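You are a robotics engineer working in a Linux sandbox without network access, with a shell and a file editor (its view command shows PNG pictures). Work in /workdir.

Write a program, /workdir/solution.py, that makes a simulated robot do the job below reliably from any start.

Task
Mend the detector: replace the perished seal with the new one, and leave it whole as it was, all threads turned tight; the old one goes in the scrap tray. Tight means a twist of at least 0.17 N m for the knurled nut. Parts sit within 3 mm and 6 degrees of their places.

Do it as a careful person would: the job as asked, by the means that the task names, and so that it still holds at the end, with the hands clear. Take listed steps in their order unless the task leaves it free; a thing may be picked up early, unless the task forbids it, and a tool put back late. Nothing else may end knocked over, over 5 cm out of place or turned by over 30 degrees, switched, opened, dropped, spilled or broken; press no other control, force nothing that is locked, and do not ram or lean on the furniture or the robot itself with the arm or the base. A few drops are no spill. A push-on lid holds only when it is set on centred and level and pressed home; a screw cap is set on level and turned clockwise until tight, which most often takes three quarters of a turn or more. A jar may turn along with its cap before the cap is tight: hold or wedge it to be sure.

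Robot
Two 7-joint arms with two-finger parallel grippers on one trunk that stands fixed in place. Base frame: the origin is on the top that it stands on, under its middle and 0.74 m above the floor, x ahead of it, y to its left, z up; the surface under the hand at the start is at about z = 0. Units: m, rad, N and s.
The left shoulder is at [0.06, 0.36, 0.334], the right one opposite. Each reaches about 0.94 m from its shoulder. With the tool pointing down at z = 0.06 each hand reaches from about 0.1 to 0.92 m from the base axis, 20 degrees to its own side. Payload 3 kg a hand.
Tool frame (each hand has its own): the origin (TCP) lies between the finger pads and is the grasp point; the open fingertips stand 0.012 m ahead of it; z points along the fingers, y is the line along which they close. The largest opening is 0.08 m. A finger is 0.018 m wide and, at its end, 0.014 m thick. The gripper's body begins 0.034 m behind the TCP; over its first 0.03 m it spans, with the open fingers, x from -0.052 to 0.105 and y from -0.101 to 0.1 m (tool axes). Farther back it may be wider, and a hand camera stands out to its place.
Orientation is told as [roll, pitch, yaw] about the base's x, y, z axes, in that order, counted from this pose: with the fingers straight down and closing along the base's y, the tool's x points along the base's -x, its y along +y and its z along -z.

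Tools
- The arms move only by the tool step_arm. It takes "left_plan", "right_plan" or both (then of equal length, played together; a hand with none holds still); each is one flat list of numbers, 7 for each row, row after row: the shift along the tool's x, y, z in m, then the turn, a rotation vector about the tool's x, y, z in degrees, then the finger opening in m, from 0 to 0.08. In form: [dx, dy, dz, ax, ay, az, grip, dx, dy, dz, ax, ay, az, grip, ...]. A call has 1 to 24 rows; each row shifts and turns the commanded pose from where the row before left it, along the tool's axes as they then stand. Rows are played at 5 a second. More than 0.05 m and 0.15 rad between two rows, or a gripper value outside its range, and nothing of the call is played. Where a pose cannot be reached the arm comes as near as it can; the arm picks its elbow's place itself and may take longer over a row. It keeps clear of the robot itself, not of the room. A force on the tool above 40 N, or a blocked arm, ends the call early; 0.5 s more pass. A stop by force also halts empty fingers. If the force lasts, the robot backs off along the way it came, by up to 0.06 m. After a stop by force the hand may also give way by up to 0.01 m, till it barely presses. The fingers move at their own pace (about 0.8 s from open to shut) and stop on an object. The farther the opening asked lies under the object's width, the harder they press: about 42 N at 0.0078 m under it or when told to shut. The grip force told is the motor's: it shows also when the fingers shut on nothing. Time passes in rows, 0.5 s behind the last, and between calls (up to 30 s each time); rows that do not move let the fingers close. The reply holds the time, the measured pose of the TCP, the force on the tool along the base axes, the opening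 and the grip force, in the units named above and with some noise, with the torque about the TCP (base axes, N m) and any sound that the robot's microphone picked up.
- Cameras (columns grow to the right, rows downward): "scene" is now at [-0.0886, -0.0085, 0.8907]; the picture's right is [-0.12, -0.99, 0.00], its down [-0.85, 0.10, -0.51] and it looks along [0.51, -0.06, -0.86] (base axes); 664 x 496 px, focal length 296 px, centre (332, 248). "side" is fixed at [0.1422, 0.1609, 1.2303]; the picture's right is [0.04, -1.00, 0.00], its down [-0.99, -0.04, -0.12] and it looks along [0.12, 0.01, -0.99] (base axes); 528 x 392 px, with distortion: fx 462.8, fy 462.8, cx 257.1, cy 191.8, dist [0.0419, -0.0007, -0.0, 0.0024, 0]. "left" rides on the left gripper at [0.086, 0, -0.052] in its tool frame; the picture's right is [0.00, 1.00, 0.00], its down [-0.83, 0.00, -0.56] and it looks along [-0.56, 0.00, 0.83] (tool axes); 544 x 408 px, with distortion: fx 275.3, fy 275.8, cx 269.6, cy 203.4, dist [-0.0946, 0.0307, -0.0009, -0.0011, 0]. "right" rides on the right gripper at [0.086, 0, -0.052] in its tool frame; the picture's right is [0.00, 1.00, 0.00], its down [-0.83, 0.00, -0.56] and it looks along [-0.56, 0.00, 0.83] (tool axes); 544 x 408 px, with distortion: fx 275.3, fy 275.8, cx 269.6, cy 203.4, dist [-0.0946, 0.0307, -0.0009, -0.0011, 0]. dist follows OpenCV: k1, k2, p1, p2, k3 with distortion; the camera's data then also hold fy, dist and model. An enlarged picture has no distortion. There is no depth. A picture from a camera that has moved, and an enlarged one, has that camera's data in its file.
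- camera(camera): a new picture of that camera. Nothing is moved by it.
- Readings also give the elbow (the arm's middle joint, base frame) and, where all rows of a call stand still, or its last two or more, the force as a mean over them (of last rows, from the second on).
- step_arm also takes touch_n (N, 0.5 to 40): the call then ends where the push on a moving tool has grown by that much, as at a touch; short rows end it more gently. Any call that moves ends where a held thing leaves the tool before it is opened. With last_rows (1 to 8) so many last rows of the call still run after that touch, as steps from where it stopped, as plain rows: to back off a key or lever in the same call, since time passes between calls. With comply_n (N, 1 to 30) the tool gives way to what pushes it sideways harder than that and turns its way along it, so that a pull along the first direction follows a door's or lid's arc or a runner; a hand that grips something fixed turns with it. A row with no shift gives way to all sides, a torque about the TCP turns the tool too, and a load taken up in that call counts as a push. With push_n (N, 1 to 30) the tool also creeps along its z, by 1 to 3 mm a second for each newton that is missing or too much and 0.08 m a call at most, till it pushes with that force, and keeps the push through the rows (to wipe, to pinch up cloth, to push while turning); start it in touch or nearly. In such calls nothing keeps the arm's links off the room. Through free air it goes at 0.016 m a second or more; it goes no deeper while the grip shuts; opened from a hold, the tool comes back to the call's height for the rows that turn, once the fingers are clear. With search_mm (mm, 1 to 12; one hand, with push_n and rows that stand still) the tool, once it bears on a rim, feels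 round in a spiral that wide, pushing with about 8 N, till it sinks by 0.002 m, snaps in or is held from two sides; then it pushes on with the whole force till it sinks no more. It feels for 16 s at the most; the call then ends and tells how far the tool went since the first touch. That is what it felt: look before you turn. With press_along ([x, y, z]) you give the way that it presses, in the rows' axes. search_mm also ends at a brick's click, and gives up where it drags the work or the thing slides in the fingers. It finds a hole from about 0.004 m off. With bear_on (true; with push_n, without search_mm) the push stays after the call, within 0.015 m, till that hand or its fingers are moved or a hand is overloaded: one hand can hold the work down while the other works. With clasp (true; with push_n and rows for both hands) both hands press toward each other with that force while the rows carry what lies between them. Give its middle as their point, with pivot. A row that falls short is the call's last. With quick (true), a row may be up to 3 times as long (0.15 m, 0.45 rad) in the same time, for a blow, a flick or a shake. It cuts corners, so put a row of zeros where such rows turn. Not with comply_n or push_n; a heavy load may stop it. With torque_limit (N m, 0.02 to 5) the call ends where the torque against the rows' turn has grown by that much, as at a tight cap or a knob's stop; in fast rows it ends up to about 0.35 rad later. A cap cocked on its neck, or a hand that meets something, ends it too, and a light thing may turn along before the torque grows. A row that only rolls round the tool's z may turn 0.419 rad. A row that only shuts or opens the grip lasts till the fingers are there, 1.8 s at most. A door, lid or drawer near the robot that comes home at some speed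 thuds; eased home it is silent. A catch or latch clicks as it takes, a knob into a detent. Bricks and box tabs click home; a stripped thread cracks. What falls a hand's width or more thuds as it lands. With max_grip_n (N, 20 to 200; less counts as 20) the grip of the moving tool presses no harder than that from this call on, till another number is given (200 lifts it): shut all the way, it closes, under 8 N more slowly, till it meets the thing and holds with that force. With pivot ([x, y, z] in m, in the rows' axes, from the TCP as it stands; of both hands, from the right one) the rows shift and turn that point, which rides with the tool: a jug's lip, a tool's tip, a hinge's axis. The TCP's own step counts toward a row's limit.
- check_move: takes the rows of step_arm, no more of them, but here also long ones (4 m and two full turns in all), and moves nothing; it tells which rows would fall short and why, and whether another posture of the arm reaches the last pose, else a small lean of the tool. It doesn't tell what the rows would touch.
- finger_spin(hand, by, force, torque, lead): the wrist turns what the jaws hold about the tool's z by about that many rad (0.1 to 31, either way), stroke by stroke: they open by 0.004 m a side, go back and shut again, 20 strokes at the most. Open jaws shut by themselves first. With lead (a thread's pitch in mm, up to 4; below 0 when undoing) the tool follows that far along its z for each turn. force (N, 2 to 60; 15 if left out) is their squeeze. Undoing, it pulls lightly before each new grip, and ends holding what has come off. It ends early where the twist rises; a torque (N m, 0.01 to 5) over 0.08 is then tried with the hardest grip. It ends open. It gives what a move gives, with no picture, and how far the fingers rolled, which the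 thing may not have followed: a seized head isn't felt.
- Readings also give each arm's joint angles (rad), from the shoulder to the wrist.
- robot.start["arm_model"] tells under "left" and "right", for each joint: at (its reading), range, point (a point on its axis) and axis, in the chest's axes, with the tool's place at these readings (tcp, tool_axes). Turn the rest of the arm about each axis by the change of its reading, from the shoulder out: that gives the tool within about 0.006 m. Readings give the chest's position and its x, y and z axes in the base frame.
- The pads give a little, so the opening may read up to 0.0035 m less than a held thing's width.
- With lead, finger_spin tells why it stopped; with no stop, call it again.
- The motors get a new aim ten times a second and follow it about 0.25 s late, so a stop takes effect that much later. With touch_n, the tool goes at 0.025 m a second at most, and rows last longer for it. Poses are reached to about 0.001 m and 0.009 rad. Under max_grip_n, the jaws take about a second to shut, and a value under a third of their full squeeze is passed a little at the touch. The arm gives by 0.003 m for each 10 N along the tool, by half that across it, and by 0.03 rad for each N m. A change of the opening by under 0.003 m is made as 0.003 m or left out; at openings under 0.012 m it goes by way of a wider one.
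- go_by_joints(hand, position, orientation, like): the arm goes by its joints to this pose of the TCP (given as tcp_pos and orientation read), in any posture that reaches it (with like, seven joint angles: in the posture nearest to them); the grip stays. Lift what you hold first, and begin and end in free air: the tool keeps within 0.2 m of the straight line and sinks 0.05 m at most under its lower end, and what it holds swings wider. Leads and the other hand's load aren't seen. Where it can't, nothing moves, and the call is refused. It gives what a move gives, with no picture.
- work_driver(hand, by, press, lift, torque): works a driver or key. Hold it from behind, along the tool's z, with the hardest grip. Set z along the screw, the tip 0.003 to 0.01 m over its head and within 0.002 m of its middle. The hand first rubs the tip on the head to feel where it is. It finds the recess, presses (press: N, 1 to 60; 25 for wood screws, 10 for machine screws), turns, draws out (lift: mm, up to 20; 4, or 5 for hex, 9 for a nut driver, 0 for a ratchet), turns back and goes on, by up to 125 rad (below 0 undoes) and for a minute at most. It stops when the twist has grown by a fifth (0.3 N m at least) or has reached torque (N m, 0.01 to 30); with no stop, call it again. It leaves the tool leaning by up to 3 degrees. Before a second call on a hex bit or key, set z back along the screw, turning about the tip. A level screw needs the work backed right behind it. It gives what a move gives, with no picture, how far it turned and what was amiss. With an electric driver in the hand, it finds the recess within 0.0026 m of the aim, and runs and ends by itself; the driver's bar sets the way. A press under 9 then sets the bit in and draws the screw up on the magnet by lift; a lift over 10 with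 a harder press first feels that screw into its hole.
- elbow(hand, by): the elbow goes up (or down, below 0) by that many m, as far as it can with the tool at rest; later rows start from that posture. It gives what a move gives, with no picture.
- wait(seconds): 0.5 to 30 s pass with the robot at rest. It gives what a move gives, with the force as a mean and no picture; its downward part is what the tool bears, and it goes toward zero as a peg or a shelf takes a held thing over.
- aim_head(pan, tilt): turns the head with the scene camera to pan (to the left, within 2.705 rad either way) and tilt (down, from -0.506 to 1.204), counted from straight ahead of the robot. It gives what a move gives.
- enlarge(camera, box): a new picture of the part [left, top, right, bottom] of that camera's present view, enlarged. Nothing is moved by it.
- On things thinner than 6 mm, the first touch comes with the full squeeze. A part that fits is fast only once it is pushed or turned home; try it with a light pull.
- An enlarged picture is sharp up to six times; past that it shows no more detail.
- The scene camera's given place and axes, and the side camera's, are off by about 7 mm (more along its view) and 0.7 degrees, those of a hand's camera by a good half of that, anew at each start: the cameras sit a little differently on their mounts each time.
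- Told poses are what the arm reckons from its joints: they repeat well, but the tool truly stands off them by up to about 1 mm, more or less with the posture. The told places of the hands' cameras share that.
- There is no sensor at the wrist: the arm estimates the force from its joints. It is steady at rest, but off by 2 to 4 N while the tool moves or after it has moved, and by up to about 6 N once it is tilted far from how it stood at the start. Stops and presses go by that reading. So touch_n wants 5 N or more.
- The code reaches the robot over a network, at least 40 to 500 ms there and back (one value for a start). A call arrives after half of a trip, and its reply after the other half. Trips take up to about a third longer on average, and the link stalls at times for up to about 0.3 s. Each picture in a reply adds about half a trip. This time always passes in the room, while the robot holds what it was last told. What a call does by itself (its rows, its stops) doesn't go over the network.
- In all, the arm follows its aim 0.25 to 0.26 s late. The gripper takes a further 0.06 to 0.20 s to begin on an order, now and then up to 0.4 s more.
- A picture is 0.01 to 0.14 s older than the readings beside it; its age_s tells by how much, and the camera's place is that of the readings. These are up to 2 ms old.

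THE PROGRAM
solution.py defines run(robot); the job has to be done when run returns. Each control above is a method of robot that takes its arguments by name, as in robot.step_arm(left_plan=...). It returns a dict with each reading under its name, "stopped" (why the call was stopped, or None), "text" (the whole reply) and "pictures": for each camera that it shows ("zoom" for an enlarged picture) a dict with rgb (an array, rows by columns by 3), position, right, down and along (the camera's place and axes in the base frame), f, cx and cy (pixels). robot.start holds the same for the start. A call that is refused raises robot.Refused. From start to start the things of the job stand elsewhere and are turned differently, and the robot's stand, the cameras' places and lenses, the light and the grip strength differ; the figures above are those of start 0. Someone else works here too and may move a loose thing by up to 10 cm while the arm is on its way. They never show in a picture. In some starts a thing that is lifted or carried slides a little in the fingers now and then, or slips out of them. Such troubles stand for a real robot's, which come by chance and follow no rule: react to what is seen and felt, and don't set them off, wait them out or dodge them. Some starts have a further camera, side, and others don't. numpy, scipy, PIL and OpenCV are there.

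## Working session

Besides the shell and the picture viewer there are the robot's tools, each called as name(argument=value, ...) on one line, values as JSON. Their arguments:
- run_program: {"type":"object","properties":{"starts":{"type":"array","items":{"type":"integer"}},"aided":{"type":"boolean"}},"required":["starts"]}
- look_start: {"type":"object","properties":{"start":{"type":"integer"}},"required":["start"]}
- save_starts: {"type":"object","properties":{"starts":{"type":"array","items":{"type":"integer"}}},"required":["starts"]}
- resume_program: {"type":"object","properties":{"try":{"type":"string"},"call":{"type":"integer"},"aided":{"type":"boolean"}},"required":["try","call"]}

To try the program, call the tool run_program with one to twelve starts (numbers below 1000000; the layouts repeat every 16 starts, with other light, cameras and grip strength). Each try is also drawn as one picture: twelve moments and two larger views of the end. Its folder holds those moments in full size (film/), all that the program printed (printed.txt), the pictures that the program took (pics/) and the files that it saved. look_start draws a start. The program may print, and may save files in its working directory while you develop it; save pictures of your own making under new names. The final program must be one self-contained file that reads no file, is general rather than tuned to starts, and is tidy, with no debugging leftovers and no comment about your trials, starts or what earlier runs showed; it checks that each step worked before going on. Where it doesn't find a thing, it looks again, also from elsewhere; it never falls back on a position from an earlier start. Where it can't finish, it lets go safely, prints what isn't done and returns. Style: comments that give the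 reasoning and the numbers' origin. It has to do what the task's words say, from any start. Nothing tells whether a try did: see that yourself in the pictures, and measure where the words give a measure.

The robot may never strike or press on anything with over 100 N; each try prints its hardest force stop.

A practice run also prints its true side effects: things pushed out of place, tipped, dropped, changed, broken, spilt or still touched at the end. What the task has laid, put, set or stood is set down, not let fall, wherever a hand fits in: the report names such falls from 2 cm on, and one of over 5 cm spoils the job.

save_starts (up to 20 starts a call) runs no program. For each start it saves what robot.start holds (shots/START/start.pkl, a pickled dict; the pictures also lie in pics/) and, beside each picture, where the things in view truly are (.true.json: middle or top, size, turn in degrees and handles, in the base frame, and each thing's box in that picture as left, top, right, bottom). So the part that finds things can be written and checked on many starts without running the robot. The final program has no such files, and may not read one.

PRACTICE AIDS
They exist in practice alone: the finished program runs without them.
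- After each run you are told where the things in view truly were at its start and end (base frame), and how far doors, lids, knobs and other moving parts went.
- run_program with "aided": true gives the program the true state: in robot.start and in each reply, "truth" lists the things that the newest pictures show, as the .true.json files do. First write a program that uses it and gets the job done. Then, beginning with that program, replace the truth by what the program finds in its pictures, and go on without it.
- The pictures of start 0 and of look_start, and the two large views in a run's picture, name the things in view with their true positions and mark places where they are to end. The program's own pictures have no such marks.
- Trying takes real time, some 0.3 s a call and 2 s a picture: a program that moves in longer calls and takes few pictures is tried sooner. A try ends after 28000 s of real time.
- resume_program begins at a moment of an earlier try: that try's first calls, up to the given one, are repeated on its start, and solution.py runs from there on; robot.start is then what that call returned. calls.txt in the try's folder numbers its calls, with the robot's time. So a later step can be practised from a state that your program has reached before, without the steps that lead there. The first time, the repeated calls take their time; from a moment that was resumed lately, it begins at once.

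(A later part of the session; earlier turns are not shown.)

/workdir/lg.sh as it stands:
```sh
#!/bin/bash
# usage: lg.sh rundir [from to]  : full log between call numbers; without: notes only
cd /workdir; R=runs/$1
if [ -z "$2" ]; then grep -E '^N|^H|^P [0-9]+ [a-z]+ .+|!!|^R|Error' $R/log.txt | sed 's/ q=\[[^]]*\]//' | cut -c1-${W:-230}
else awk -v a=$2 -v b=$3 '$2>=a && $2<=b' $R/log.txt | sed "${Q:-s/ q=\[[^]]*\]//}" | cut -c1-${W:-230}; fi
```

run_program(starts=[1,3,5,10,11,13,15,26,25,22,29,18], aided=true)

```text
start 1: the program ran to its end; ended at 788 s after 356 calls; force stops 0; side effects: none; picture: runs/041_start1/film.png
truly, at the start (base frame, m): detector float middle [0.235, 0.14, 0.073], turned -90.0 degrees; seal middle [0.188, -0.008, 0.006], turned 86.0 degrees; sight tube middle [0.235, 0.14, 0.094], turned -90.0 degrees; vent head middle [0.235, 0.14, 0.164], turned -90.0 degrees; knurled nut middle [0.235, 0.181, 0.163], turned -90.0 degrees; knurled nut middle [0.235, 0.099, 0.163], turned -90.0 degrees; perished seal middle [0.235, 0.14, 0.048], turned -90.0 degrees; scrap tray top [0.252, -0.234, 0.004], turned -127.0 degrees; leaflet middle [0.501, 0.371, 0.133], turned -82.0 degrees
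truly, at the end (base frame, m): detector float middle [0.235, 0.14, 0.073], turned -90.0 degrees; seal middle [0.235, 0.14, 0.048], turned 82.0 degrees; sight tube middle [0.235, 0.14, 0.094], turned -89.0 degrees; vent head middle [0.235, 0.141, 0.164], turned -90.0 degrees; knurled nut middle [0.235, 0.181, 0.163], turned 139.0 degrees; knurled nut middle [0.235, 0.099, 0.163], turned 15.0 degrees; perished seal middle [0.253, -0.235, 0.01], turned -82.0 degrees; scrap tray top [0.252, -0.234, 0.004], turned -127.0 degrees; leaflet middle [0.501, 0.371, 0.133], turned -82.0 degrees
Done: the new seal is in, the perished one in the scrap tray, and both nuts are tight.

start 3: the program ran to its end; ended at 831 s after 362 calls; force stops 0; side effects: none; picture: runs/041_start3/film.png
truly, at the start (base frame, m): detector float middle [0.335, 0.14, 0.073], turned -90.0 degrees; seal middle [0.186, -0.046, 0.006], turned -38.0 degrees; sight tube middle [0.335, 0.14, 0.094], turned -90.0 degrees; vent head middle [0.335, 0.14, 0.164], turned -90.0 degrees; knurled nut middle [0.335, 0.181, 0.163], turned -90.0 degrees; knurled nut middle [0.335, 0.099, 0.163], turned -90.0 degrees; perished seal middle [0.335, 0.14, 0.048], turned -90.0 degrees; scrap tray top [0.31, -0.226, 0.004], turned -92.0 degrees; leaflet middle [0.506, 0.461, 0.133], turned -102.0 degrees; scrap tray middle [0.31, -0.226, 0.011], turned -92.0 degrees
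truly, at the end (base frame, m): detector float middle [0.335, 0.14, 0.073], turned -90.0 degrees; seal middle [0.335, 0.14, 0.048], turned -54.0 degrees; sight tube middle [0.335, 0.139, 0.094], turned -90.0 degrees; vent head middle [0.335, 0.139, 0.164], turned -90.0 degrees; knurled nut middle [0.335, 0.181, 0.163], turned 171.0 degrees; knurled nut middle [0.335, 0.099, 0.163], turned 15.0 degrees; perished seal middle [0.311, -0.227, 0.01], turned -48.0 degrees; scrap tray top [0.31, -0.226, 0.004], turned -92.0 degrees; leaflet middle [0.506, 0.461, 0.133], turned -102.0 degrees
Done: the new seal is in, the perished one in the scrap tray, and both nuts are tight.

start 5: the program ran to its end; ended at 892 s after 475 calls; force stops 0; side effects: none; picture: runs/041_start5/film.png
truly, at the start (base frame, m): detector float middle [0.335, 0.14, 0.073], turned -90.0 degrees; seal middle [0.201, 0.096, 0.006], turned -109.0 degrees; sight tube middle [0.335, 0.14, 0.094], turned -90.0 degrees; vent head middle [0.335, 0.14, 0.164], turned -90.0 degrees; knurled nut middle [0.335, 0.181, 0.163], turned -90.0 degrees; knurled nut middle [0.335, 0.099, 0.163], turned -90.0 degrees; perished seal middle [0.335, 0.14, 0.048], turned -90.0 degrees; scrap tray top [0.238, -0.081, 0.004], turned -129.0 degrees; leaflet middle [0.543, 0.429, 0.133], turned -90.0 degrees
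truly, at the end (base frame, m): detector float middle [0.335, 0.14, 0.073], turned -90.0 degrees; seal middle [0.335, 0.14, 0.048], turned -101.0 degrees; sight tube middle [0.336, 0.14, 0.094], turned -75.0 degrees; vent head middle [0.335, 0.139, 0.164], turned -89.0 degrees; knurled nut middle [0.335, 0.181, 0.163], turned -112.0 degrees; knurled nut middle [0.335, 0.099, 0.163], turned 12.0 degrees; perished seal middle [0.238, -0.081, 0.01], turned -84.0 degrees; scrap tray top [0.238, -0.081, 0.004], turned -129.0 degrees; scrap tray middle [0.238, -0.081, 0.011], turned -129.0 degrees; leaflet middle [0.543, 0.429, 0.133], turned -90.0 degrees
vent head on: a part has slipped out of the fingers
second nut on: a part has slipped out of the fingers
second nut on: a part has slipped out of the fingers
Done: the new seal is in, the perished one in the scrap tray, and both nuts are tight.

start 10: the program ran to its end; ended at 844 s after 413 calls; force stops 2, the hardest at 40 N; side effects: none; picture: runs/041_start10/film.png
truly, at the start (base frame, m): detector float middle [0.335, 0.14, 0.073], turned -90.0 degrees; seal middle [0.436, 0.147, 0.006], turned -113.0 degrees; sight tube middle [0.335, 0.14, 0.094], turned -90.0 degrees; vent head middle [0.335, 0.14, 0.164], turned -90.0 degrees; knurled nut middle [0.335, 0.181, 0.163], turned -90.0 degrees; knurled nut middle [0.335, 0.099, 0.163], turned -90.0 degrees; perished seal middle [0.335, 0.14, 0.048], turned -90.0 degrees; scrap tray top [0.394, -0.249, 0.004], turned -51.0 degrees; leaflet middle [0.606, 0.392, 0.133], turned -94.0 degrees
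truly, at the end (base frame, m): detector float middle [0.335, 0.14, 0.073], turned -90.0 degrees; seal middle [0.336, 0.14, 0.048], turned -127.0 degrees; sight tube middle [0.335, 0.14, 0.094], turned -87.0 degrees; vent head middle [0.335, 0.14, 0.164], turned -90.0 degrees; knurled nut middle [0.335, 0.181, 0.163], turned -167.0 degrees; knurled nut middle [0.335, 0.099, 0.163], turned -28.0 degrees; perished seal middle [0.396, -0.251, 0.01], turned -96.0 degrees; scrap tray top [0.394, -0.249, 0.004], turned -51.0 degrees; leaflet middle [0.606, 0.392, 0.133], turned -94.0 degrees
second nut on: a part has slipped out of the fingers
first nut snug: stopped in row 3 (right hand): the force on the tool passed its limit at 40 N (the readings are from after the stop); the commanded pose is now the measured one
first nut snug: stopped in row 16 (right hand): the force on the tool passed its limit at 40 N (the readings are from after the stop); the commanded pose is now the measured one
Done: the new seal is in, the perished one in the scrap tray, and both nuts are tight.

start 11: the program ran to its end; ended at 953 s after 538 calls; force stops 0; side effects: none; picture: runs/041_start11/film.png
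truly, at the start (base frame, m): detector float middle [0.285, 0.19, 0.073], turned -90.0 degrees; seal middle [0.31, 0.002, 0.006], turned 46.0 degrees; sight tube middle [0.285, 0.19, 0.094], turned -90.0 degrees; vent head middle [0.285, 0.19, 0.164], turned -90.0 degrees; knurled nut middle [0.285, 0.231, 0.163], turned -90.0 degrees; knurled nut middle [0.285, 0.149, 0.163], turned -90.0 degrees; perished seal middle [0.285, 0.19, 0.048], turned -90.0 degrees; scrap tray top [0.302, -0.198, 0.004], turned -58.0 degrees; leaflet middle [0.5, 0.508, 0.133], turned -101.0 degrees
truly, at the end (base frame, m): detector float middle [0.285, 0.19, 0.073], turned -90.0 degrees; seal middle [0.285, 0.19, 0.048], turned 29.0 degrees; sight tube middle [0.285, 0.191, 0.094], turned -93.0 degrees; vent head middle [0.285, 0.191, 0.164], turned -90.0 degrees; knurled nut middle [0.36, 0.181, 0.008], turned 24.0 degrees; knurled nut middle [0.16, 0.165, 0.008], turned -5.0 degrees; perished seal middle [0.303, -0.201, 0.01], turned -103.0 degrees; scrap tray top [0.302, -0.198, 0.004], turned -58.0 degrees; scrap tray middle [0.302, -0.198, 0.011], turned -58.0 degrees; leaflet middle [0.5, 0.508, 0.133], turned -101.0 degrees
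second nut on: a part has slipped out of the fingers
second nut on: the knurled nut is not to be found
second nut on: the knurled nut is not to be found
second nut on: the knurled nut is not to be found
Not done: second nut on, first nut on, first nut snug, second nut snug, second nut tight, first nut tight, last look

start 13: the program ran to its end; ended at 923 s after 442 calls; force stops 4, the hardest at 40 N; side effects: none; picture: runs/041_start13/film.png
truly, at the start (base frame, m): seal middle [0.299, -0.037, 0.006], turned -156.0 degrees; sight tube middle [0.265, 0.074, 0.094], turned -135.0 degrees; vent head middle [0.265, 0.074, 0.164], turned -135.0 degrees; knurled nut middle [0.294, 0.103, 0.163], turned -135.0 degrees; knurled nut middle [0.236, 0.045, 0.163], turned -135.0 degrees; perished seal middle [0.265, 0.074, 0.048], turned -135.0 degrees; scrap tray top [0.138, -0.086, 0.004], turned -148.0 degrees; leaflet middle [0.614, 0.026, 0.133], turned -135.0 degrees
truly, at the end (base frame, m): seal middle [0.265, 0.074, 0.048], turned 161.0 degrees; sight tube middle [0.265, 0.074, 0.094], turned -72.0 degrees; vent head middle [0.265, 0.074, 0.164], turned -134.0 degrees; knurled nut middle [0.294, 0.103, 0.163], turned -99.0 degrees; knurled nut middle [0.236, 0.045, 0.163], turned -31.0 degrees; perished seal middle [0.138, -0.087, 0.01], turned 167.0 degrees; scrap tray top [0.138, -0.086, 0.004], turned -148.0 degrees; scrap tray middle [0.138, -0.086, 0.011], turned -148.0 degrees; leaflet middle [0.614, 0.026, 0.133], turned -135.0 degrees
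new seal on: stopped in row 10 (right hand): the force on the tool passed its limit at 40 N (the readings are from after the stop); the commanded pose is now the measured one
first nut snug: stopped in row 17 (right hand): the force on the tool passed its limit at 40 N (the readings are from after the stop); the commanded pose is now the measured one
first nut snug: stopped in row 4 (right hand): the force on the tool passed its limit at 40 N (the readings are from after the stop); the commanded pose is now the measured one
first nut snug: stopped in row 16 (right hand): the force on the tool passed its limit at 40 N (the readings are from after the stop); the commanded pose is now the measured one
Done: the new seal is in, the perished one in the scrap tray, and both nuts are tight.

start 15: the program ran to its end; ended at 785 s after 356 calls; force stops 0; side effects: none; picture: runs/041_start15/film.png
truly, at the start (base frame, m): detector float middle [0.335, 0.14, 0.073], turned -90.0 degrees; seal middle [0.139, 0.008, 0.006], turned -134.0 degrees; sight tube middle [0.335, 0.14, 0.094], turned -90.0 degrees; vent head middle [0.335, 0.14, 0.164], turned -90.0 degrees; knurled nut middle [0.335, 0.181, 0.163], turned -90.0 degrees; knurled nut middle [0.335, 0.099, 0.163], turned -90.0 degrees; perished seal middle [0.335, 0.14, 0.048], turned -90.0 degrees; scrap tray top [0.291, -0.192, 0.004], turned -57.0 degrees; leaflet middle [0.507, 0.492, 0.133], turned -72.0 degrees; scrap tray middle [0.291, -0.192, 0.011], turned -57.0 degrees
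truly, at the end (base frame, m): detector float middle [0.335, 0.14, 0.073], turned -90.0 degrees; seal middle [0.335, 0.14, 0.048], turned -132.0 degrees; sight tube middle [0.334, 0.14, 0.094], turned -90.0 degrees; vent head middle [0.335, 0.14, 0.164], turned -90.0 degrees; knurled nut middle [0.335, 0.181, 0.163], turned 75.0 degrees; knurled nut middle [0.335, 0.099, 0.163], turned 25.0 degrees; perished seal middle [0.292, -0.192, 0.01], turned -102.0 degrees; scrap tray top [0.291, -0.192, 0.004], turned -57.0 degrees; leaflet middle [0.507, 0.492, 0.133], turned -72.0 degrees
Done: the new seal is in, the perished one in the scrap tray, and both nuts are tight.

start 26: the program ran to its end; ended at 767 s after 357 calls; force stops 0; side effects: none; picture: runs/041_start26/film.png
truly, at the start (base frame, m): detector float middle [0.335, 0.14, 0.073], turned -90.0 degrees; seal middle [0.436, 0.147, 0.006], turned -113.0 degrees; sight tube middle [0.335, 0.14, 0.094], turned -90.0 degrees; vent head middle [0.335, 0.14, 0.164], turned -90.0 degrees; knurled nut middle [0.335, 0.181, 0.163], turned -90.0 degrees; knurled nut middle [0.335, 0.099, 0.163], turned -90.0 degrees; perished seal middle [0.335, 0.14, 0.048], turned -90.0 degrees; scrap tray top [0.394, -0.249, 0.004], turned -51.0 degrees; leaflet middle [0.606, 0.392, 0.133], turned -94.0 degrees; scrap tray middle [0.394, -0.249, 0.011], turned -51.0 degrees
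truly, at the end (base frame, m): detector float middle [0.335, 0.14, 0.073], turned -90.0 degrees; seal middle [0.335, 0.14, 0.048], turned -126.0 degrees; sight tube middle [0.335, 0.14, 0.094], turned -87.0 degrees; vent head middle [0.335, 0.14, 0.164], turned -90.0 degrees; knurled nut middle [0.335, 0.181, 0.163], turned -172.0 degrees; knurled nut middle [0.335, 0.099, 0.163], turned 13.0 degrees; perished seal middle [0.396, -0.25, 0.01], turned -96.0 degrees; scrap tray top [0.394, -0.249, 0.004], turned -51.0 degrees; leaflet middle [0.606, 0.392, 0.133], turned -94.0 degrees
Done: the new seal is in, the perished one in the scrap tray, and both nuts are tight.

start 25: the program ran to its end; ended at 500 s after 231 calls; force stops 0; side effects: none; picture: runs/041_start25/film.png
truly, at the start (base frame, m): seal middle [0.167, -0.024, 0.006], turned -51.0 degrees; sight tube middle [0.135, 0.14, 0.094], turned -90.0 degrees; vent head middle [0.135, 0.14, 0.164], turned -90.0 degrees; knurled nut middle [0.135, 0.181, 0.163], turned -90.0 degrees; knurled nut middle [0.135, 0.099, 0.163], turned -90.0 degrees; perished seal middle [0.135, 0.14, 0.048], turned -90.0 degrees; scrap tray top [0.166, -0.179, 0.004], turned -68.0 degrees; leaflet middle [0.364, 0.443, 0.133], turned -107.0 degrees
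truly, at the end (base frame, m): detector float middle [0.134, 0.14, 0.073], turned -90.0 degrees; seal middle [0.167, -0.024, 0.006], turned -51.0 degrees; sight tube middle [0.334, -0.086, 0.04], turned -77.0 degrees; top gasket middle [0.334, -0.086, 0.082], turned -77.0 degrees; vent head middle [0.386, 0.015, 0.021], turned -116.0 degrees; knurled nut middle [0.285, 0.015, 0.008], turned 118.0 degrees; knurled nut middle [0.284, 0.091, 0.008], turned 120.0 degrees; perished seal middle [0.132, 0.139, 0.06], turned -126.0 degrees; scrap tray top [0.166, -0.179, 0.004], turned -68.0 degrees; scrap tray middle [0.166, -0.179, 0.011], turned -68.0 degrees; leaflet middle [0.364, 0.443, 0.133], turned -107.0 degrees
perished seal into the scrap tray: the perished seal has slipped
perished seal into the scrap tray: the perished seal does not come up
perished seal into the scrap tray: the perished seal does not come up
perished seal into the scrap tray: the perished seal does not come up
Not done: perished seal into the scrap tray, new seal on, sight tube on, vent head on, second nut on, first nut on, first nut snug, second nut snug, second nut tight, first nut tight, last look

start 22: the program ran to its end; ended at 882 s after 394 calls; force stops 0; side effects: none; picture: runs/041_start22/film.png
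truly, at the start (base frame, m): detector float middle [0.335, 0.14, 0.073], turned -90.0 degrees; seal middle [0.353, -0.003, 0.006], turned -176.0 degrees; sight tube middle [0.335, 0.14, 0.094], turned -90.0 degrees; vent head middle [0.335, 0.14, 0.164], turned -90.0 degrees; knurled nut middle [0.335, 0.181, 0.163], turned -90.0 degrees; knurled nut middle [0.335, 0.099, 0.163], turned -90.0 degrees; perished seal middle [0.335, 0.14, 0.048], turned -90.0 degrees; scrap tray top [0.398, -0.196, 0.004], turned -112.0 degrees; leaflet middle [0.502, 0.358, 0.133], turned -83.0 degrees; scrap tray middle [0.398, -0.196, 0.011], turned -112.0 degrees
truly, at the end (base frame, m): detector float middle [0.335, 0.14, 0.073], turned -90.0 degrees; seal middle [0.335, 0.14, 0.048], turned 156.0 degrees; sight tube middle [0.335, 0.139, 0.094], turned -80.0 degrees; vent head middle [0.335, 0.14, 0.164], turned -90.0 degrees; knurled nut middle [0.335, 0.181, 0.163], turned 98.0 degrees; knurled nut middle [0.335, 0.099, 0.163], turned -25.0 degrees; perished seal middle [0.406, -0.199, 0.01], turned -67.0 degrees; scrap tray top [0.398, -0.196, 0.004], turned -112.0 degrees; leaflet middle [0.502, 0.358, 0.133], turned -83.0 degrees
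perished seal into the scrap tray: stopped in row 1 (right hand): the arm was blocked (hand on something outside); the commanded pose is now the measured one
Done: the new seal is in, the perished one in the scrap tray, and both nuts are tight.

start 29: the program ran to its end; ended at 857 s after 374 calls; force stops 1, the hardest at 40 N; side effects: none; picture: runs/041_start29/film.png
truly, at the start (base frame, m): seal middle [0.299, -0.037, 0.006], turned -156.0 degrees; sight tube middle [0.265, 0.074, 0.094], turned -135.0 degrees; vent head middle [0.265, 0.074, 0.164], turned -135.0 degrees; knurled nut middle [0.294, 0.103, 0.163], turned -135.0 degrees; knurled nut middle [0.236, 0.045, 0.163], turned -135.0 degrees; perished seal middle [0.265, 0.074, 0.048], turned -135.0 degrees; scrap tray top [0.138, -0.086, 0.004], turned -148.0 degrees; leaflet middle [0.614, 0.026, 0.133], turned -135.0 degrees
truly, at the end (base frame, m): seal middle [0.265, 0.074, 0.048], turned 160.0 degrees; sight tube middle [0.265, 0.074, 0.094], turned -101.0 degrees; vent head middle [0.265, 0.074, 0.164], turned -135.0 degrees; knurled nut middle [0.294, 0.103, 0.163], turned 34.0 degrees; knurled nut middle [0.236, 0.045, 0.163], turned -10.0 degrees; perished seal middle [0.14, -0.085, 0.01], turned 168.0 degrees; scrap tray top [0.138, -0.086, 0.004], turned -148.0 degrees; scrap tray middle [0.138, -0.086, 0.011], turned -148.0 degrees; leaflet middle [0.614, 0.026, 0.133], turned -135.0 degrees
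second nut snug: stopped in row 6 (right hand): the force on the tool passed its limit at 40 N (the readings are from after the stop); the commanded pose is now the measured one
Done: the new seal is in, the perished one in the scrap tray, and both nuts are tight.

start 18: the program ran to its end; ended at 977 s after 471 calls; force stops 2, the hardest at 40 N; side effects: none; picture: runs/041_start18/film.png
truly, at the start (base frame, m): detector float middle [0.185, 0.19, 0.073], turned -90.0 degrees; seal middle [0.247, 0.027, 0.006], turned -32.0 degrees; sight tube middle [0.185, 0.19, 0.094], turned -90.0 degrees; vent head middle [0.185, 0.19, 0.164], turned -90.0 degrees; knurled nut middle [0.185, 0.231, 0.163], turned -90.0 degrees; knurled nut middle [0.185, 0.149, 0.163], turned -90.0 degrees; perished seal middle [0.185, 0.19, 0.048], turned -90.0 degrees; scrap tray top [0.235, -0.208, 0.004], turned -103.0 degrees; leaflet middle [0.391, 0.514, 0.133], turned -89.0 degrees
truly, at the end (base frame, m): detector float middle [0.185, 0.19, 0.073], turned -90.0 degrees; seal middle [0.185, -0.036, 0.006], turned -81.0 degrees; sight tube middle [0.41, 0.115, 0.04], turned -103.0 degrees; top gasket middle [0.41, 0.115, 0.082], turned -103.0 degrees; vent head middle [0.435, -0.01, 0.021], turned -92.0 degrees; knurled nut middle [0.36, 0.065, 0.008], turned 76.0 degrees; knurled nut middle [0.335, 0.115, 0.008], turned 90.0 degrees; perished seal middle [0.18, 0.195, 0.088], turned -116.0 degrees; scrap tray top [0.235, -0.208, 0.004], turned -103.0 degrees; scrap tray middle [0.235, -0.208, 0.011], turned -103.0 degrees; leaflet middle [0.391, 0.514, 0.133], turned -89.0 degrees
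perished seal into the scrap tray: the perished seal has slipped
perished seal into the scrap tray: the perished seal is no longer on its seat
perished seal into the scrap tray: stopped in row 7 (right hand): the force on the tool passed its limit at 40 N (the readings are from after the stop); the commanded pose is now the measured one
perished seal into the scrap tray: stopped in row 9 (right hand): the force on the tool passed its limit at 40 N (the readings are from after the stop); the commanded pose is now the measured one
new seal on: the hand met something on the way down to the seal's seat
new seal on: the hand met something on the way down to the seal's seat
new seal on: the hand met something on the way down to the seal's seat
new seal on: the hand met something on the way down to the seal's seat
Not done: perished seal into the scrap tray, new seal on, sight tube on, vent head on, second nut on, first nut on, first nut snug, second nut snug, second nut tight, first nut tight, last look
```

```bash
cd /workdir; ./lg.sh 041_start11 | awk '$2>285' | cut -c1-260 | head -60
```

```text
N 287 t=600.1 search knurled nut ()
N 293 t=609.9 search knurled nut (([0.3594 0.1797 0.    ] 1.0))
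N 300 t=620.8 search knurled nut (([0.3547 0.1719 0.    ] 0.98155844))
N 306 t=630.5 search knurled nut ()
N 313 t=641.5 search knurled nut ()
N 319 t=651.3 search knurled nut (([0.3656 0.1703 0.    ] 0.9800013))
N 325 t=660.3 search knurled nut ()
N 331 t=670.1 search knurled nut (([0.3672 0.1781 0.    ] 0.98906285))
N 337 t=679.2 search knurled nut ()
N 343 t=688.8 search knurled nut (([0.3609 0.1844 0.    ] 0.99906754))
N 343 t=688.8 TROUBLE the knurled nut is not to be found
N 346 t=695.1 STEP second nut on
N 353 t=701.7 search knurled nut (([0.4234 0.4266 0.    ] 0.44145477))
N 394 t=725.7 search knurled nut (([0.3615 0.1822 0.    ] 0.99609375))
P 397 right tray[302 -198 11]y-58
N 400 t=735.5 search knurled nut ()
N 406 t=745.1 search knurled nut (([0.3594 0.1797 0.    ] 1.0))
N 413 t=756.2 search knurled nut (([0.3547 0.1719 0.    ] 0.98801184))
N 419 t=765.9 search knurled nut (([0.3578 0.1719 0.    ] 0.43823257))
N 426 t=776.8 search knurled nut ()
N 432 t=786.5 search knurled nut (([0.3656 0.1688 0.    ] 0.98095584))
N 438 t=795.4 search knurled nut ()
N 444 t=805.0 search knurled nut (([0.3656 0.1781 0.    ] 0.98988307))
N 450 t=814.0 search knurled nut ()
N 456 t=823.6 search knurled nut (([0.3609 0.1844 0.    ] 0.9974434))
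N 456 t=823.6 TROUBLE the knurled nut is not to be found
N 459 t=829.9 STEP second nut on
N 466 t=836.5 search knurled nut ()
N 472 t=846.0 search knurled nut (([0.3615 0.1822 0.    ] 0.9981721))
P 475 right tray[302 -198 11]y-58
N 478 t=855.9 search knurled nut ()
N 484 t=865.7 search knurled nut (([0.3609 0.1797 0.    ] 0.99997044))
N 491 t=876.8 search knurled nut (([0.3547 0.1719 0.    ] 0.9895837))
N 497 t=886.4 search knurled nut ()
N 504 t=897.3 search knurled nut ()
N 510 t=906.8 search knurled nut (([0.3641 0.1703 0.    ] 0.9850153))
N 516 t=915.5 search knurled nut ()
N 522 t=925.2 search knurled nut (([0.3672 0.1781 0.    ] 0.9933215))
N 528 t=934.3 search knurled nut ()
N 534 t=944.0 search knurled nut (([0.3609 0.1844 0.    ] 0.99805737))
N 534 t=944.0 TROUBLE the knurled nut is not to be found
```

```bash
cd /workdir && for s in 25 18 22; do echo == $s; ./lg.sh 041_start$s | sed -n '/STEP perished/,/STEP new seal/p' | head -40; done
```

```text
== 25
N 152 t=332.9 STEP perished seal into the scrap tray
N 157 t=337.5 sideways [0.1424 0.1307 0.0552] -52.03
m 166 t=360.9 18 [141.9 130.5 117.2] [0.5 74.0 -51.6] F[-0.7 -0.3 -3.6] Mz=-0.11 w=34.3 gf=4.5 {'touch_n': 15} !! stopped in row 15 (right hand): the held thing left the tool; the commanded pose is now the measured one 
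N 167 t=361.7 TROUBLE the perished seal has slipped
P 168 right old[133 137 64]t18
H 168 perished seal [-48.1 -3.1 16.3] tilt 18 w 37.1
N 172 t=372.8 STEP perished seal into the scrap tray
P 176 right old[133 138 60]t23
N 177 t=377.4 sideways [0.1424 0.1307 0.0552] -52.03
N 187 t=398.6 TROUBLE the perished seal does not come up
P 188 right old[133 139 63]t23
H 188 perished seal [8.1 1.8 1.1] tilt 23 w 48.8
N 193 t=412.4 STEP perished seal into the scrap tray
P 197 right float[134 140 73] old[132 139 60]t26
N 198 t=417.1 sideways [0.1424 0.1307 0.0552] -52.03
N 206 t=441.1 TROUBLE the perished seal does not come up
P 207 right old[132 140 60]t23
H 207 perished seal [7.8 1.4 3.4] tilt 23 w 48.4
N 212 t=455.1 STEP perished seal into the scrap tray
P 216 right old[132 139 60]t23
N 217 t=459.9 sideways [0.1424 0.1307 0.0552] -52.03
N 224 t=482.9 TROUBLE the perished seal does not come up
P 225 right old[133 140 60]t22
H 225 perished seal [7.8 2.3 2.8] tilt 22 w 48.4
== 18
N 154 t=386.8 STEP perished seal into the scrap tray
N 159 t=393.2 sideways [0.1924 0.1806 0.0552] -52
m 166 t=419.1 18 [190.7 179.6 120.6] [-0.3 74.1 -52.2] F[-0.3 -2.3 1.8] Mz=-0.24 w=29.1 gf=10.9 {'touch_n': 15} !! stopped in row 17 (right hand): the held thing left the tool; the commanded pose is now the measured one 
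N 167 t=420.3 TROUBLE the perished seal has slipped
P 168 right float[184 189 73] old[179 196 88]t58
H 168 perished seal [-25.9 -0.3 19.5] tilt 58 w 35.7
N 172 t=433.3 STEP perished seal into the scrap tray
N 177 t=439.1 sideways [0.1924 0.1806 0.0552] -52
N 183 t=459.5 TROUBLE the perished seal is no longer on its seat
N 189 t=476.7 STEP perished seal into the scrap tray
N 196 t=483.9 search perished seal ()
N 202 t=494.2 search perished seal ()
P 206 right tray[235 -208 11]y-103
N 209 t=505.9 search perished seal ()
N 215 t=516.0 search perished seal ()
N 222 t=527.9 search perished seal ()
N 228 t=538.1 search perished seal ()
N 235 t=549.8 search perished seal ()
N 241 t=559.9 search perished seal ()
N 247 t=569.6 search perished seal (([ 0.5675 -0.1396  0.    ] 0.4165668))
P 251 right tray[235 -208 11]y-103
N 253 t=579.2 close perished seal [ 0.5675 -0.1396  0.    ] ()
m 256 t=585.3 22 [548.7 -82.7 309.7] [-0.3 -0.3 50.3] F[-0.7 0.2 0.1] Mz=-0.02 w=55.2 gf=0.1  !! stopped in row 7 (right hand): the force on the tool passed its limit at 40 N (the readings are from after the stop); the commanded p
N 256 t=585.3 TROUBLE stopped in row 7 (right hand): the force on the tool passed its limit at 40 N (the readings are from after the stop); the commanded pose is now the measured one
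N 259 t=589.7 STEP perished seal into the scrap tray
N 266 t=597.2 search perished seal ()
N 272 t=607.5 search perished seal (([0.077  0.2373 0.    ] 0.4100046))
P 294 right tray[235 -208 11]y-103
N 297 t=629.5 search perished seal ()
N 303 t=639.6 search perished seal ()
N 310 t=651.5 search perished seal ()
N 316 t=661.8 search perished seal ()
N 323 t=673.4 search perished seal ()
N 329 t=683.7 search perished seal ()
N 335 t=693.2 search perished seal (([ 0.5675 -0.1362  0.    ] 0.4492457))
P 339 right tray[235 -208 11]y-103
N 341 t=703.3 close perished seal [ 0.5675 -0.1362  0.    ] ()
m 344 t=710.0 24 [547.7 -64.2 310.6] [0.2 -0.2 50.9] F[1.7 1.1 -0.5] Mz=0.00 w=55.2 gf=0.1  !! stopped in row 9 (right hand): the force on the tool passed its limit at 40 N (the readings are from after the stop); the commanded pos
N 344 t=710.0 TROUBLE stopped in row 9 (right hand): the force on the tool passed its limit at 40 N (the readings are from after the stop); the commanded pose is now the measured one
N 348 t=717.5 STEP new seal on
== 22
N 154 t=356.0 STEP perished seal into the scrap tray
N 161 t=363.5 sideways [0.3424 0.1306 0.0552] -51.82
m 165 t=379.9 10 [344.9 134.0 66.2] [2.7 73.8 -48.8] F[0.3 -0.2 -0.5] Mz=0.13 w=68.0 gf=0.0 {'touch_n': 7} !! stopped in row 9 (right hand): the arm was blocked (hand on something outside); the commanded pose is now the measured o
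m 166 t=382.1 6 [344.6 134.5 63.1] [3.7 73.6 -48.0] F[-0.1 -0.2 0.6] Mz=0.04 w=68.0 gf=0.2 {'touch_n': 7} !! stopped in row 6 (right hand): the arm was blocked (hand on something outside); the commanded pose is now the measured on
m 167 t=384.0 5 [342.9 133.0 60.1] [2.7 73.7 -49.0] F[0.4 -1.5 2.6] Mz=0.07 w=68.0 gf=0.1 {'touch_n': 7}  !! ['the right wrist leant on something, up to 33 N', 'hardest press of base, trunk or arm so far: 46 N']
m 168 t=385.1 1 [341.9 132.2 60.8] [2.4 74.0 -49.1] F[-2.1 -4.0 2.6] Mz=0.26 w=51.3 gf=39.9  !! stopped in row 1 (right hand): the arm was blocked (hand on something outside); the commanded pose is now the measured one !! ['the ri
N 168 t=385.1 TROUBLE stopped in row 1 (right hand): the arm was blocked (hand on something outside); the commanded pose is now the measured one
P 169 right tube[517 -6 40] old[335 141 48]
m 170 t=387.4 1 [341.9 132.2 60.8] [2.4 74.0 -49.0] F[1.2 1.3 0.2] Mz=0.24 w=66.2 gf=0.1   !! ['the right wrist leant on something, up to 7 N', 'hardest press of base, trunk or arm so far: 46 N']
m 171 t=393.1 24 [342.8 133.5 179.0] [2.4 73.9 -49.6] F[0.8 1.0 -2.6] Mz=0.02 w=66.2 gf=0.1 {'touch_n': 15}  !! ['hardest press of base, trunk or arm so far: 46 N']
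m 172 t=395.4 7 [342.2 133.1 214.1] [2.4 73.9 -49.6] F[1.5 0.9 -1.4] Mz=0.16 w=66.2 gf=0.2 {'touch_n': 15}  !! ['hardest press of base, trunk or arm so far: 46 N']
m 173 t=397.1 4 [342.3 134.3 359.5] [2.2 73.8 -49.8] F[0.3 2.2 -0.8] Mz=0.17 w=66.2 gf=0.1   !! ['hardest press of base, trunk or arm so far: 46 N']
m 174 t=400.7 go_by_joints [349.5 -50.0 360.4] [0.2 -0.1 91.9] F[0.5 2.6 -1.0] Mz=0.00 w=66.2 gf=0.0   !! ['hardest press of base, trunk or arm so far: 46 N']
N 174 t=400.7 STEP perished seal into the scrap tray
m 177 t=404.4 10 [343.0 130.7 360.2] [-0.3 -0.2 17.9] F[0.7 0.3 -0.6] Mz=0.11 w=66.2 gf=0.1   !! ['hardest press of base, trunk or arm so far: 46 N']
m 178 t=406.3 5 [343.1 130.8 224.4] [-0.2 -0.2 18.1] F[-1.2 0.0 1.4] Mz=0.05 w=66.2 gf=0.0   !! ['hardest press of base, trunk or arm so far: 46 N']
P 179 right gasket[518 -5 82]
N 181 t=406.3 sideways [0.3424 0.1306 0.0552] -51.82
m 182 t=413.0 20 [342.7 130.8 224.0] [0.4 74.0 -51.2] F[0.6 1.1 0.4] Mz=0.18 w=66.2 gf=0.1   !! ['hardest press of base, trunk or arm so far: 46 N']
m 183 t=414.3 2 [342.4 130.4 194.3] [0.4 74.0 -51.1] F[0.7 1.0 1.5] Mz=0.14 w=66.2 gf=0.1   !! ['hardest press of base, trunk or arm so far: 46 N']
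m 184 t=419.9 24 [343.3 130.5 75.3] [0.3 73.9 -51.1] F[0.8 0.0 1.2] Mz=0.13 w=66.2 gf=0.1 {'touch_n': 7}  !! ['hardest press of base, trunk or arm so far: 46 N']
m 185 t=422.8 10 [344.3 132.0 58.8] [2.2 73.8 -49.8] F[-0.9 1.4 0.7] Mz=-0.01 w=66.2 gf=0.2 {'touch_n': 7}  !! ['the right wrist leant on something, up to 29 N', 'hardest press of base, trunk or arm so far: 46 N']
m 186 t=424.3 1 [343.0 131.0 58.1] [1.5 73.8 -50.2] F[-1.9 -2.2 1.5] Mz=0.13 w=51.3 gf=40.1   !! ['the right wrist leant on something, up to 31 N', 'hardest press of base, trunk or arm so far: 46 N']
m 187 t=426.8 8 [342.5 129.8 87.4] [-1.3 74.2 -53.2] F[-0.9 1.2 -1.6] Mz=0.09 w=51.3 gf=39.8 {'touch_n': 15}  !! ['the right wrist leant on something, up to 31 N', 'hardest press of base, trunk or arm so far: 46 N']
m 188 t=431.4 19 [342.4 130.9 124.8] [0.2 73.9 -51.8] F[-0.4 0.4 -1.8] Mz=0.08 w=35.1 gf=3.0 {'touch_n': 15} !! stopped in row 19 (right hand): the held thing left the tool; the commanded pose is now the measured one !! ['hardest 
m 189 t=432.5 1 [342.2 130.9 124.6] [0.1 73.9 -51.9] F[-0.4 0.4 -1.8] Mz=0.10 w=35.1 gf=3.7   !! ['hardest press of base, trunk or arm so far: 46 N']
m 190 t=435.6 11 [342.0 130.8 224.8] [0.1 73.9 -51.9] F[0.0 2.0 -1.3] Mz=0.13 w=35.1 gf=3.1   !! ['hardest press of base, trunk or arm so far: 46 N']
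m 192 t=439.5 12 [402.4 -203.4 224.9] [-0.1 45.1 -22.6] F[0.0 0.8 -0.4] Mz=-0.11 w=35.4 gf=3.5   !! ['hardest press of base, trunk or arm so far: 46 N']
P 193 right tube[518 -4 40] gasket[519 -4 82] old[402 -203 205]t43
H 193 perished seal [-13.7 0.2 5.9] tilt 43 w 35.4
N 193 t=439.5 moved? vent head [0.1348 0.1902 0.    ] [0.1108 0.1622 0.    ] 0.46625817 0.05974
m 194 t=442.0 4 [401.7 -202.6 129.4] [0.0 45.1 -22.4] F[0.6 2.1 -0.5] Mz=0.03 w=35.4 gf=3.8   !! ['hardest press of base, trunk or arm so far: 46 N']
P 195 right old[401 -203 110]t44
H 195 perished seal [-13.4 -0.6 5.5] tilt 44 w 35.4
N 195 t=442.0 tray [ 0.394 -0.2    0.   ] (([ 0.3991 -0.1962  0.    ] 68.24 0.9574))
m 197 t=445.1 5 [407.1 -198.9 60.5] [0.0 45.0 -21.9] F[1.3 0.2 0.3] Mz=-0.04 w=35.4 gf=3.0   !! ['hardest press of base, trunk or arm so far: 46 N']
m 198 t=448.0 10 [406.5 -199.4 32.6] [0.0 45.0 -21.9] F[1.1 1.0 0.7] Mz=0.05 w=35.1 gf=3.6 {'touch_n': 7}  !! ['hardest press of base, trunk or arm so far: 46 N']
m 199 t=449.5 1 [406.3 -199.4 32.6] [0.0 45.0 -21.9] F[0.8 1.1 0.5] Mz=0.05 w=58.3 gf=0.1   !! ['hardest press of base, trunk or arm so far: 46 N']
m 200 t=451.4 5 [406.1 -199.3 129.9] [0.0 44.8 -21.9] F[0.6 0.8 -2.2] Mz=-0.07 w=58.3 gf=0.0   !! ['hardest press of base, trunk or arm so far: 46 N']
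P 201 right old[406 -199 10]
```

```bash
cd /workdir && Q='s/x/x/' W=330 ./lg.sh 041_start22 154 169; ./lg.sh 041_start22 | grep -E 'park|moved' ; ./lg.sh 041_start11 255 283
```

```text
N 154 t=356.0 STEP perished seal into the scrap tray
c 155 right hand would fall short: row 5 (row 5: joint 5 at its end (1 is at the shoulder); short by 0.134 m and 0.0 rad; another posture of the a
m 157 t=359.3 3 [509.1 -11.1 224.5] [0.0 0.3 142.7] F[-0.4 0.7 -3.2] Mz=-0.03 w=68.0 gf=0.2    q=[-0.04 0.25 0.72 2.11 -0.23 0.85 -1.67]
m 158 t=363.5 16 [341.8 130.6 224.6] [-0.1 -0.1 18.0] F[0.6 0.0 -0.5] Mz=-0.08 w=68.0 gf=0.2    q=[0.47 0.22 0.59 2.13 -0.17 0.84 0.85]
P 159 right 
c 160 right hand would fall short: row 6 (row 6: joint 5 at its end (1 is at the shoulder); short by 0.134 m and 0.017 rad; another posture of the
N 161 t=363.5 sideways [0.3424 0.1306 0.0552] -51.82
m 162 t=370.2 20 [342.4 129.6 225.6] [0.8 73.8 -51.0] F[0.6 1.0 -0.6] Mz=0.14 w=68.0 gf=0.0    q=[0.02 0.42 0.76 2.20 1.27 1.07 0.70]
m 163 t=371.6 3 [342.1 130.2 194.9] [0.8 73.8 -50.9] F[-0.2 2.0 0.5] Mz=0.21 w=68.0 gf=0.1    q=[0.05 0.50 0.74 2.19 1.26 1.04 0.65]
m 164 t=377.3 24 [342.7 130.6 74.7] [0.7 73.8 -50.9] F[0.4 1.6 0.9] Mz=0.22 w=68.0 gf=0.0 {'touch_n': 7}   q=[0.14 0.81 0.63 2.07 1.20 0.93 0.49]
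m 165 t=379.9 10 [344.9 134.0 66.2] [2.7 73.8 -48.8] F[0.3 -0.2 -0.5] Mz=0.13 w=68.0 gf=0.0 {'touch_n': 7} !! stopped in row 9 (right hand): the arm was blocked (hand on something outside); the commanded pose is now the measured one !! ['the right wrist leant on something, up to 47 N', 'hardest press of base, trunk or arm so far
m 166 t=382.1 6 [344.6 134.5 63.1] [3.7 73.6 -48.0] F[-0.1 -0.2 0.6] Mz=0.04 w=68.0 gf=0.2 {'touch_n': 7} !! stopped in row 6 (right hand): the arm was blocked (hand on something outside); the commanded pose is now the measured one !! ['the right wrist leant on something, up to 45 N', 'hardest press of base, trunk or arm so far:
m 167 t=384.0 5 [342.9 133.0 60.1] [2.7 73.7 -49.0] F[0.4 -1.5 2.6] Mz=0.07 w=68.0 gf=0.1 {'touch_n': 7}  !! ['the right wrist leant on something, up to 33 N', 'hardest press of base, trunk or arm so far: 46 N'] q=[0.16 0.85 0.62 2.05 1.20 0.92 0.47]
m 168 t=385.1 1 [341.9 132.2 60.8] [2.4 74.0 -49.1] F[-2.1 -4.0 2.6] Mz=0.26 w=51.3 gf=39.9  !! stopped in row 1 (right hand): the arm was blocked (hand on something outside); the commanded pose is now the measured one !! ['the right wrist leant on something, up to 46 N', 'hardest press of base, trunk or arm so far: 46 N'] q=[0.
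N 168 t=385.1 TROUBLE stopped in row 1 (right hand): the arm was blocked (hand on something outside); the commanded pose is now the measured one
P 169 right tube[517 -6 40] old[335 141 48]
N 69 t=166.7 park knurled nut [0.185  0.0901 0.0165] 149.5
N 104 t=278.0 park knurled nut [0.46   0.0401 0.0165] 120
N 123 t=308.2 park vent head [0.135  0.1901 0.013 ] 97.23
N 143 t=340.8 moved? vent head [0.1348 0.1902 0.    ] [0.0708 0.1822 0.    ] 0.64774877 0.262
N 143 t=340.8 moved? scrap tray [ 0.394 -0.184  0.   ] [ 0.394 -0.2    0.   ] 0.9998677 0.9951
N 146 t=343.7 moved? vent head [0.1348 0.1902 0.    ] [0.0668 0.1822 0.    ] 0.66093695 0.2664
N 146 t=343.7 park sight tube [ 0.51   -0.0099  0.061 ] 142.9
N 193 t=439.5 moved? vent head [0.1348 0.1902 0.    ] [0.1108 0.1622 0.    ] 0.46625817 0.05974
m 255 t=552.5 6 [411.6 89.8 61.0] [0.3 0.1 112.3] F[0.7 1.5 1.9] Mz=-0.06 w=72.4 gf=0.0   
P 256 right 
N 256 t=552.5 close knurled nut [0.4113 0.09   0.    ] (([0.4118 0.088  0.    ] 0 0.7859 ))
m 258 t=555.3 1 [411.6 87.9 61.2] [0.3 0.0 111.8] F[0.0 1.2 0.9] Mz=-0.06 w=42.3 gf=0.1   
m 259 t=556.6 2 [411.5 87.6 35.8] [0.3 0.1 111.8] F[0.4 0.0 0.6] Mz=-0.06 w=42.3 gf=0.1   
m 260 t=558.4 4 [412.2 87.7 16.3] [-0.2 0.2 111.8] F[0.0 1.7 -0.3] Mz=-0.03 w=42.3 gf=0.0 {'touch_n': 7}  
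m 261 t=559.7 1 [412.0 87.9 16.6] [-0.2 0.2 111.8] F[0.2 1.7 -0.1] Mz=-0.03 w=23.8 gf=31.1   
m 262 t=562.2 8 [411.7 87.7 51.5] [-0.2 0.2 111.8] F[-0.6 1.4 -0.7] Mz=0.00 w=23.8 gf=31.1 {'touch_n': 15}  
m 263 t=564.2 5 [411.8 87.2 224.3] [-0.1 0.2 111.8] F[0.2 0.3 -2.2] Mz=-0.03 w=23.8 gf=31.3   
m 264 t=566.0 5 [300.6 213.4 225.2] [0.0 0.1 141.2] F[0.3 1.5 -0.2] Mz=-0.03 w=18.9 gf=0.1  !! stopped in row 5 (right hand): the held thing left the tool; the commanded pose is now the measured one !! ['heard: thud']
N 264 t=566.0 TROUBLE a part has slipped out of the fingers
P 265 right nut[360 181 8]t180
H 265 knurled nut [66.2 -12.0 208.8] tilt 180 w 18.9
m 266 t=568.1 1 [300.5 213.4 225.1] [0.0 0.0 141.2] F[0.0 0.8 -0.1] Mz=-0.03 w=42.0 gf=0.0   
m 267 t=569.9 4 [300.6 212.7 360.5] [-0.1 0.0 141.2] F[-0.5 1.7 0.7] Mz=0.01 w=42.0 gf=0.0   
m 268 t=573.9 go_by_joints [349.6 -50.3 360.0] [-0.2 0.0 92.0] F[0.6 1.5 0.0] Mz=-0.04 w=42.0 gf=0.2   
N 268 t=573.9 STEP second nut on
m 270 t=577.2 9 [301.1 214.0 360.0] [-0.1 0.3 21.9] F[1.2 1.0 2.8] Mz=-0.01 w=42.0 gf=0.0   
m 271 t=578.5 2 [301.0 214.0 309.8] [0.1 0.3 22.1] F[0.5 1.9 0.1] Mz=0.02 w=42.0 gf=0.1   
P 272 right 
m 273 t=580.7 aim_head [301.2 213.9 310.1] [0.1 0.3 22.1] F[0.8 1.7 0.1] Mz=0.03 w=42.0 gf=0.1 {'pan': 0.0, 'tilt': 1.1}  
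P 274 scene 
P 275 scene 
N 275 t=580.7 search knurled nut ()
m 277 t=588.1 23 [301.3 213.7 310.1] [0.0 0.0 -157.5] F[-0.6 0.7 -1.2] Mz=-0.02 w=42.0 gf=0.0   
P 278 right 
m 279 t=590.2 aim_head [301.3 213.7 310.2] [0.0 0.0 -157.7] F[-0.7 0.6 -1.4] Mz=-0.02 w=42.0 gf=0.0 {'pan': 0.0, 'tilt': 1.1}  
P 280 scene 
P 281 scene 
N 281 t=590.2 search knurled nut (([0.3615 0.1822 0.    ] 0.9984517))
m 283 t=598.0 24 [300.7 100.1 310.2] [0.2 0.0 17.4] F[-0.1 1.5 0.4] Mz=0.05 w=42.0 gf=0.2   
```

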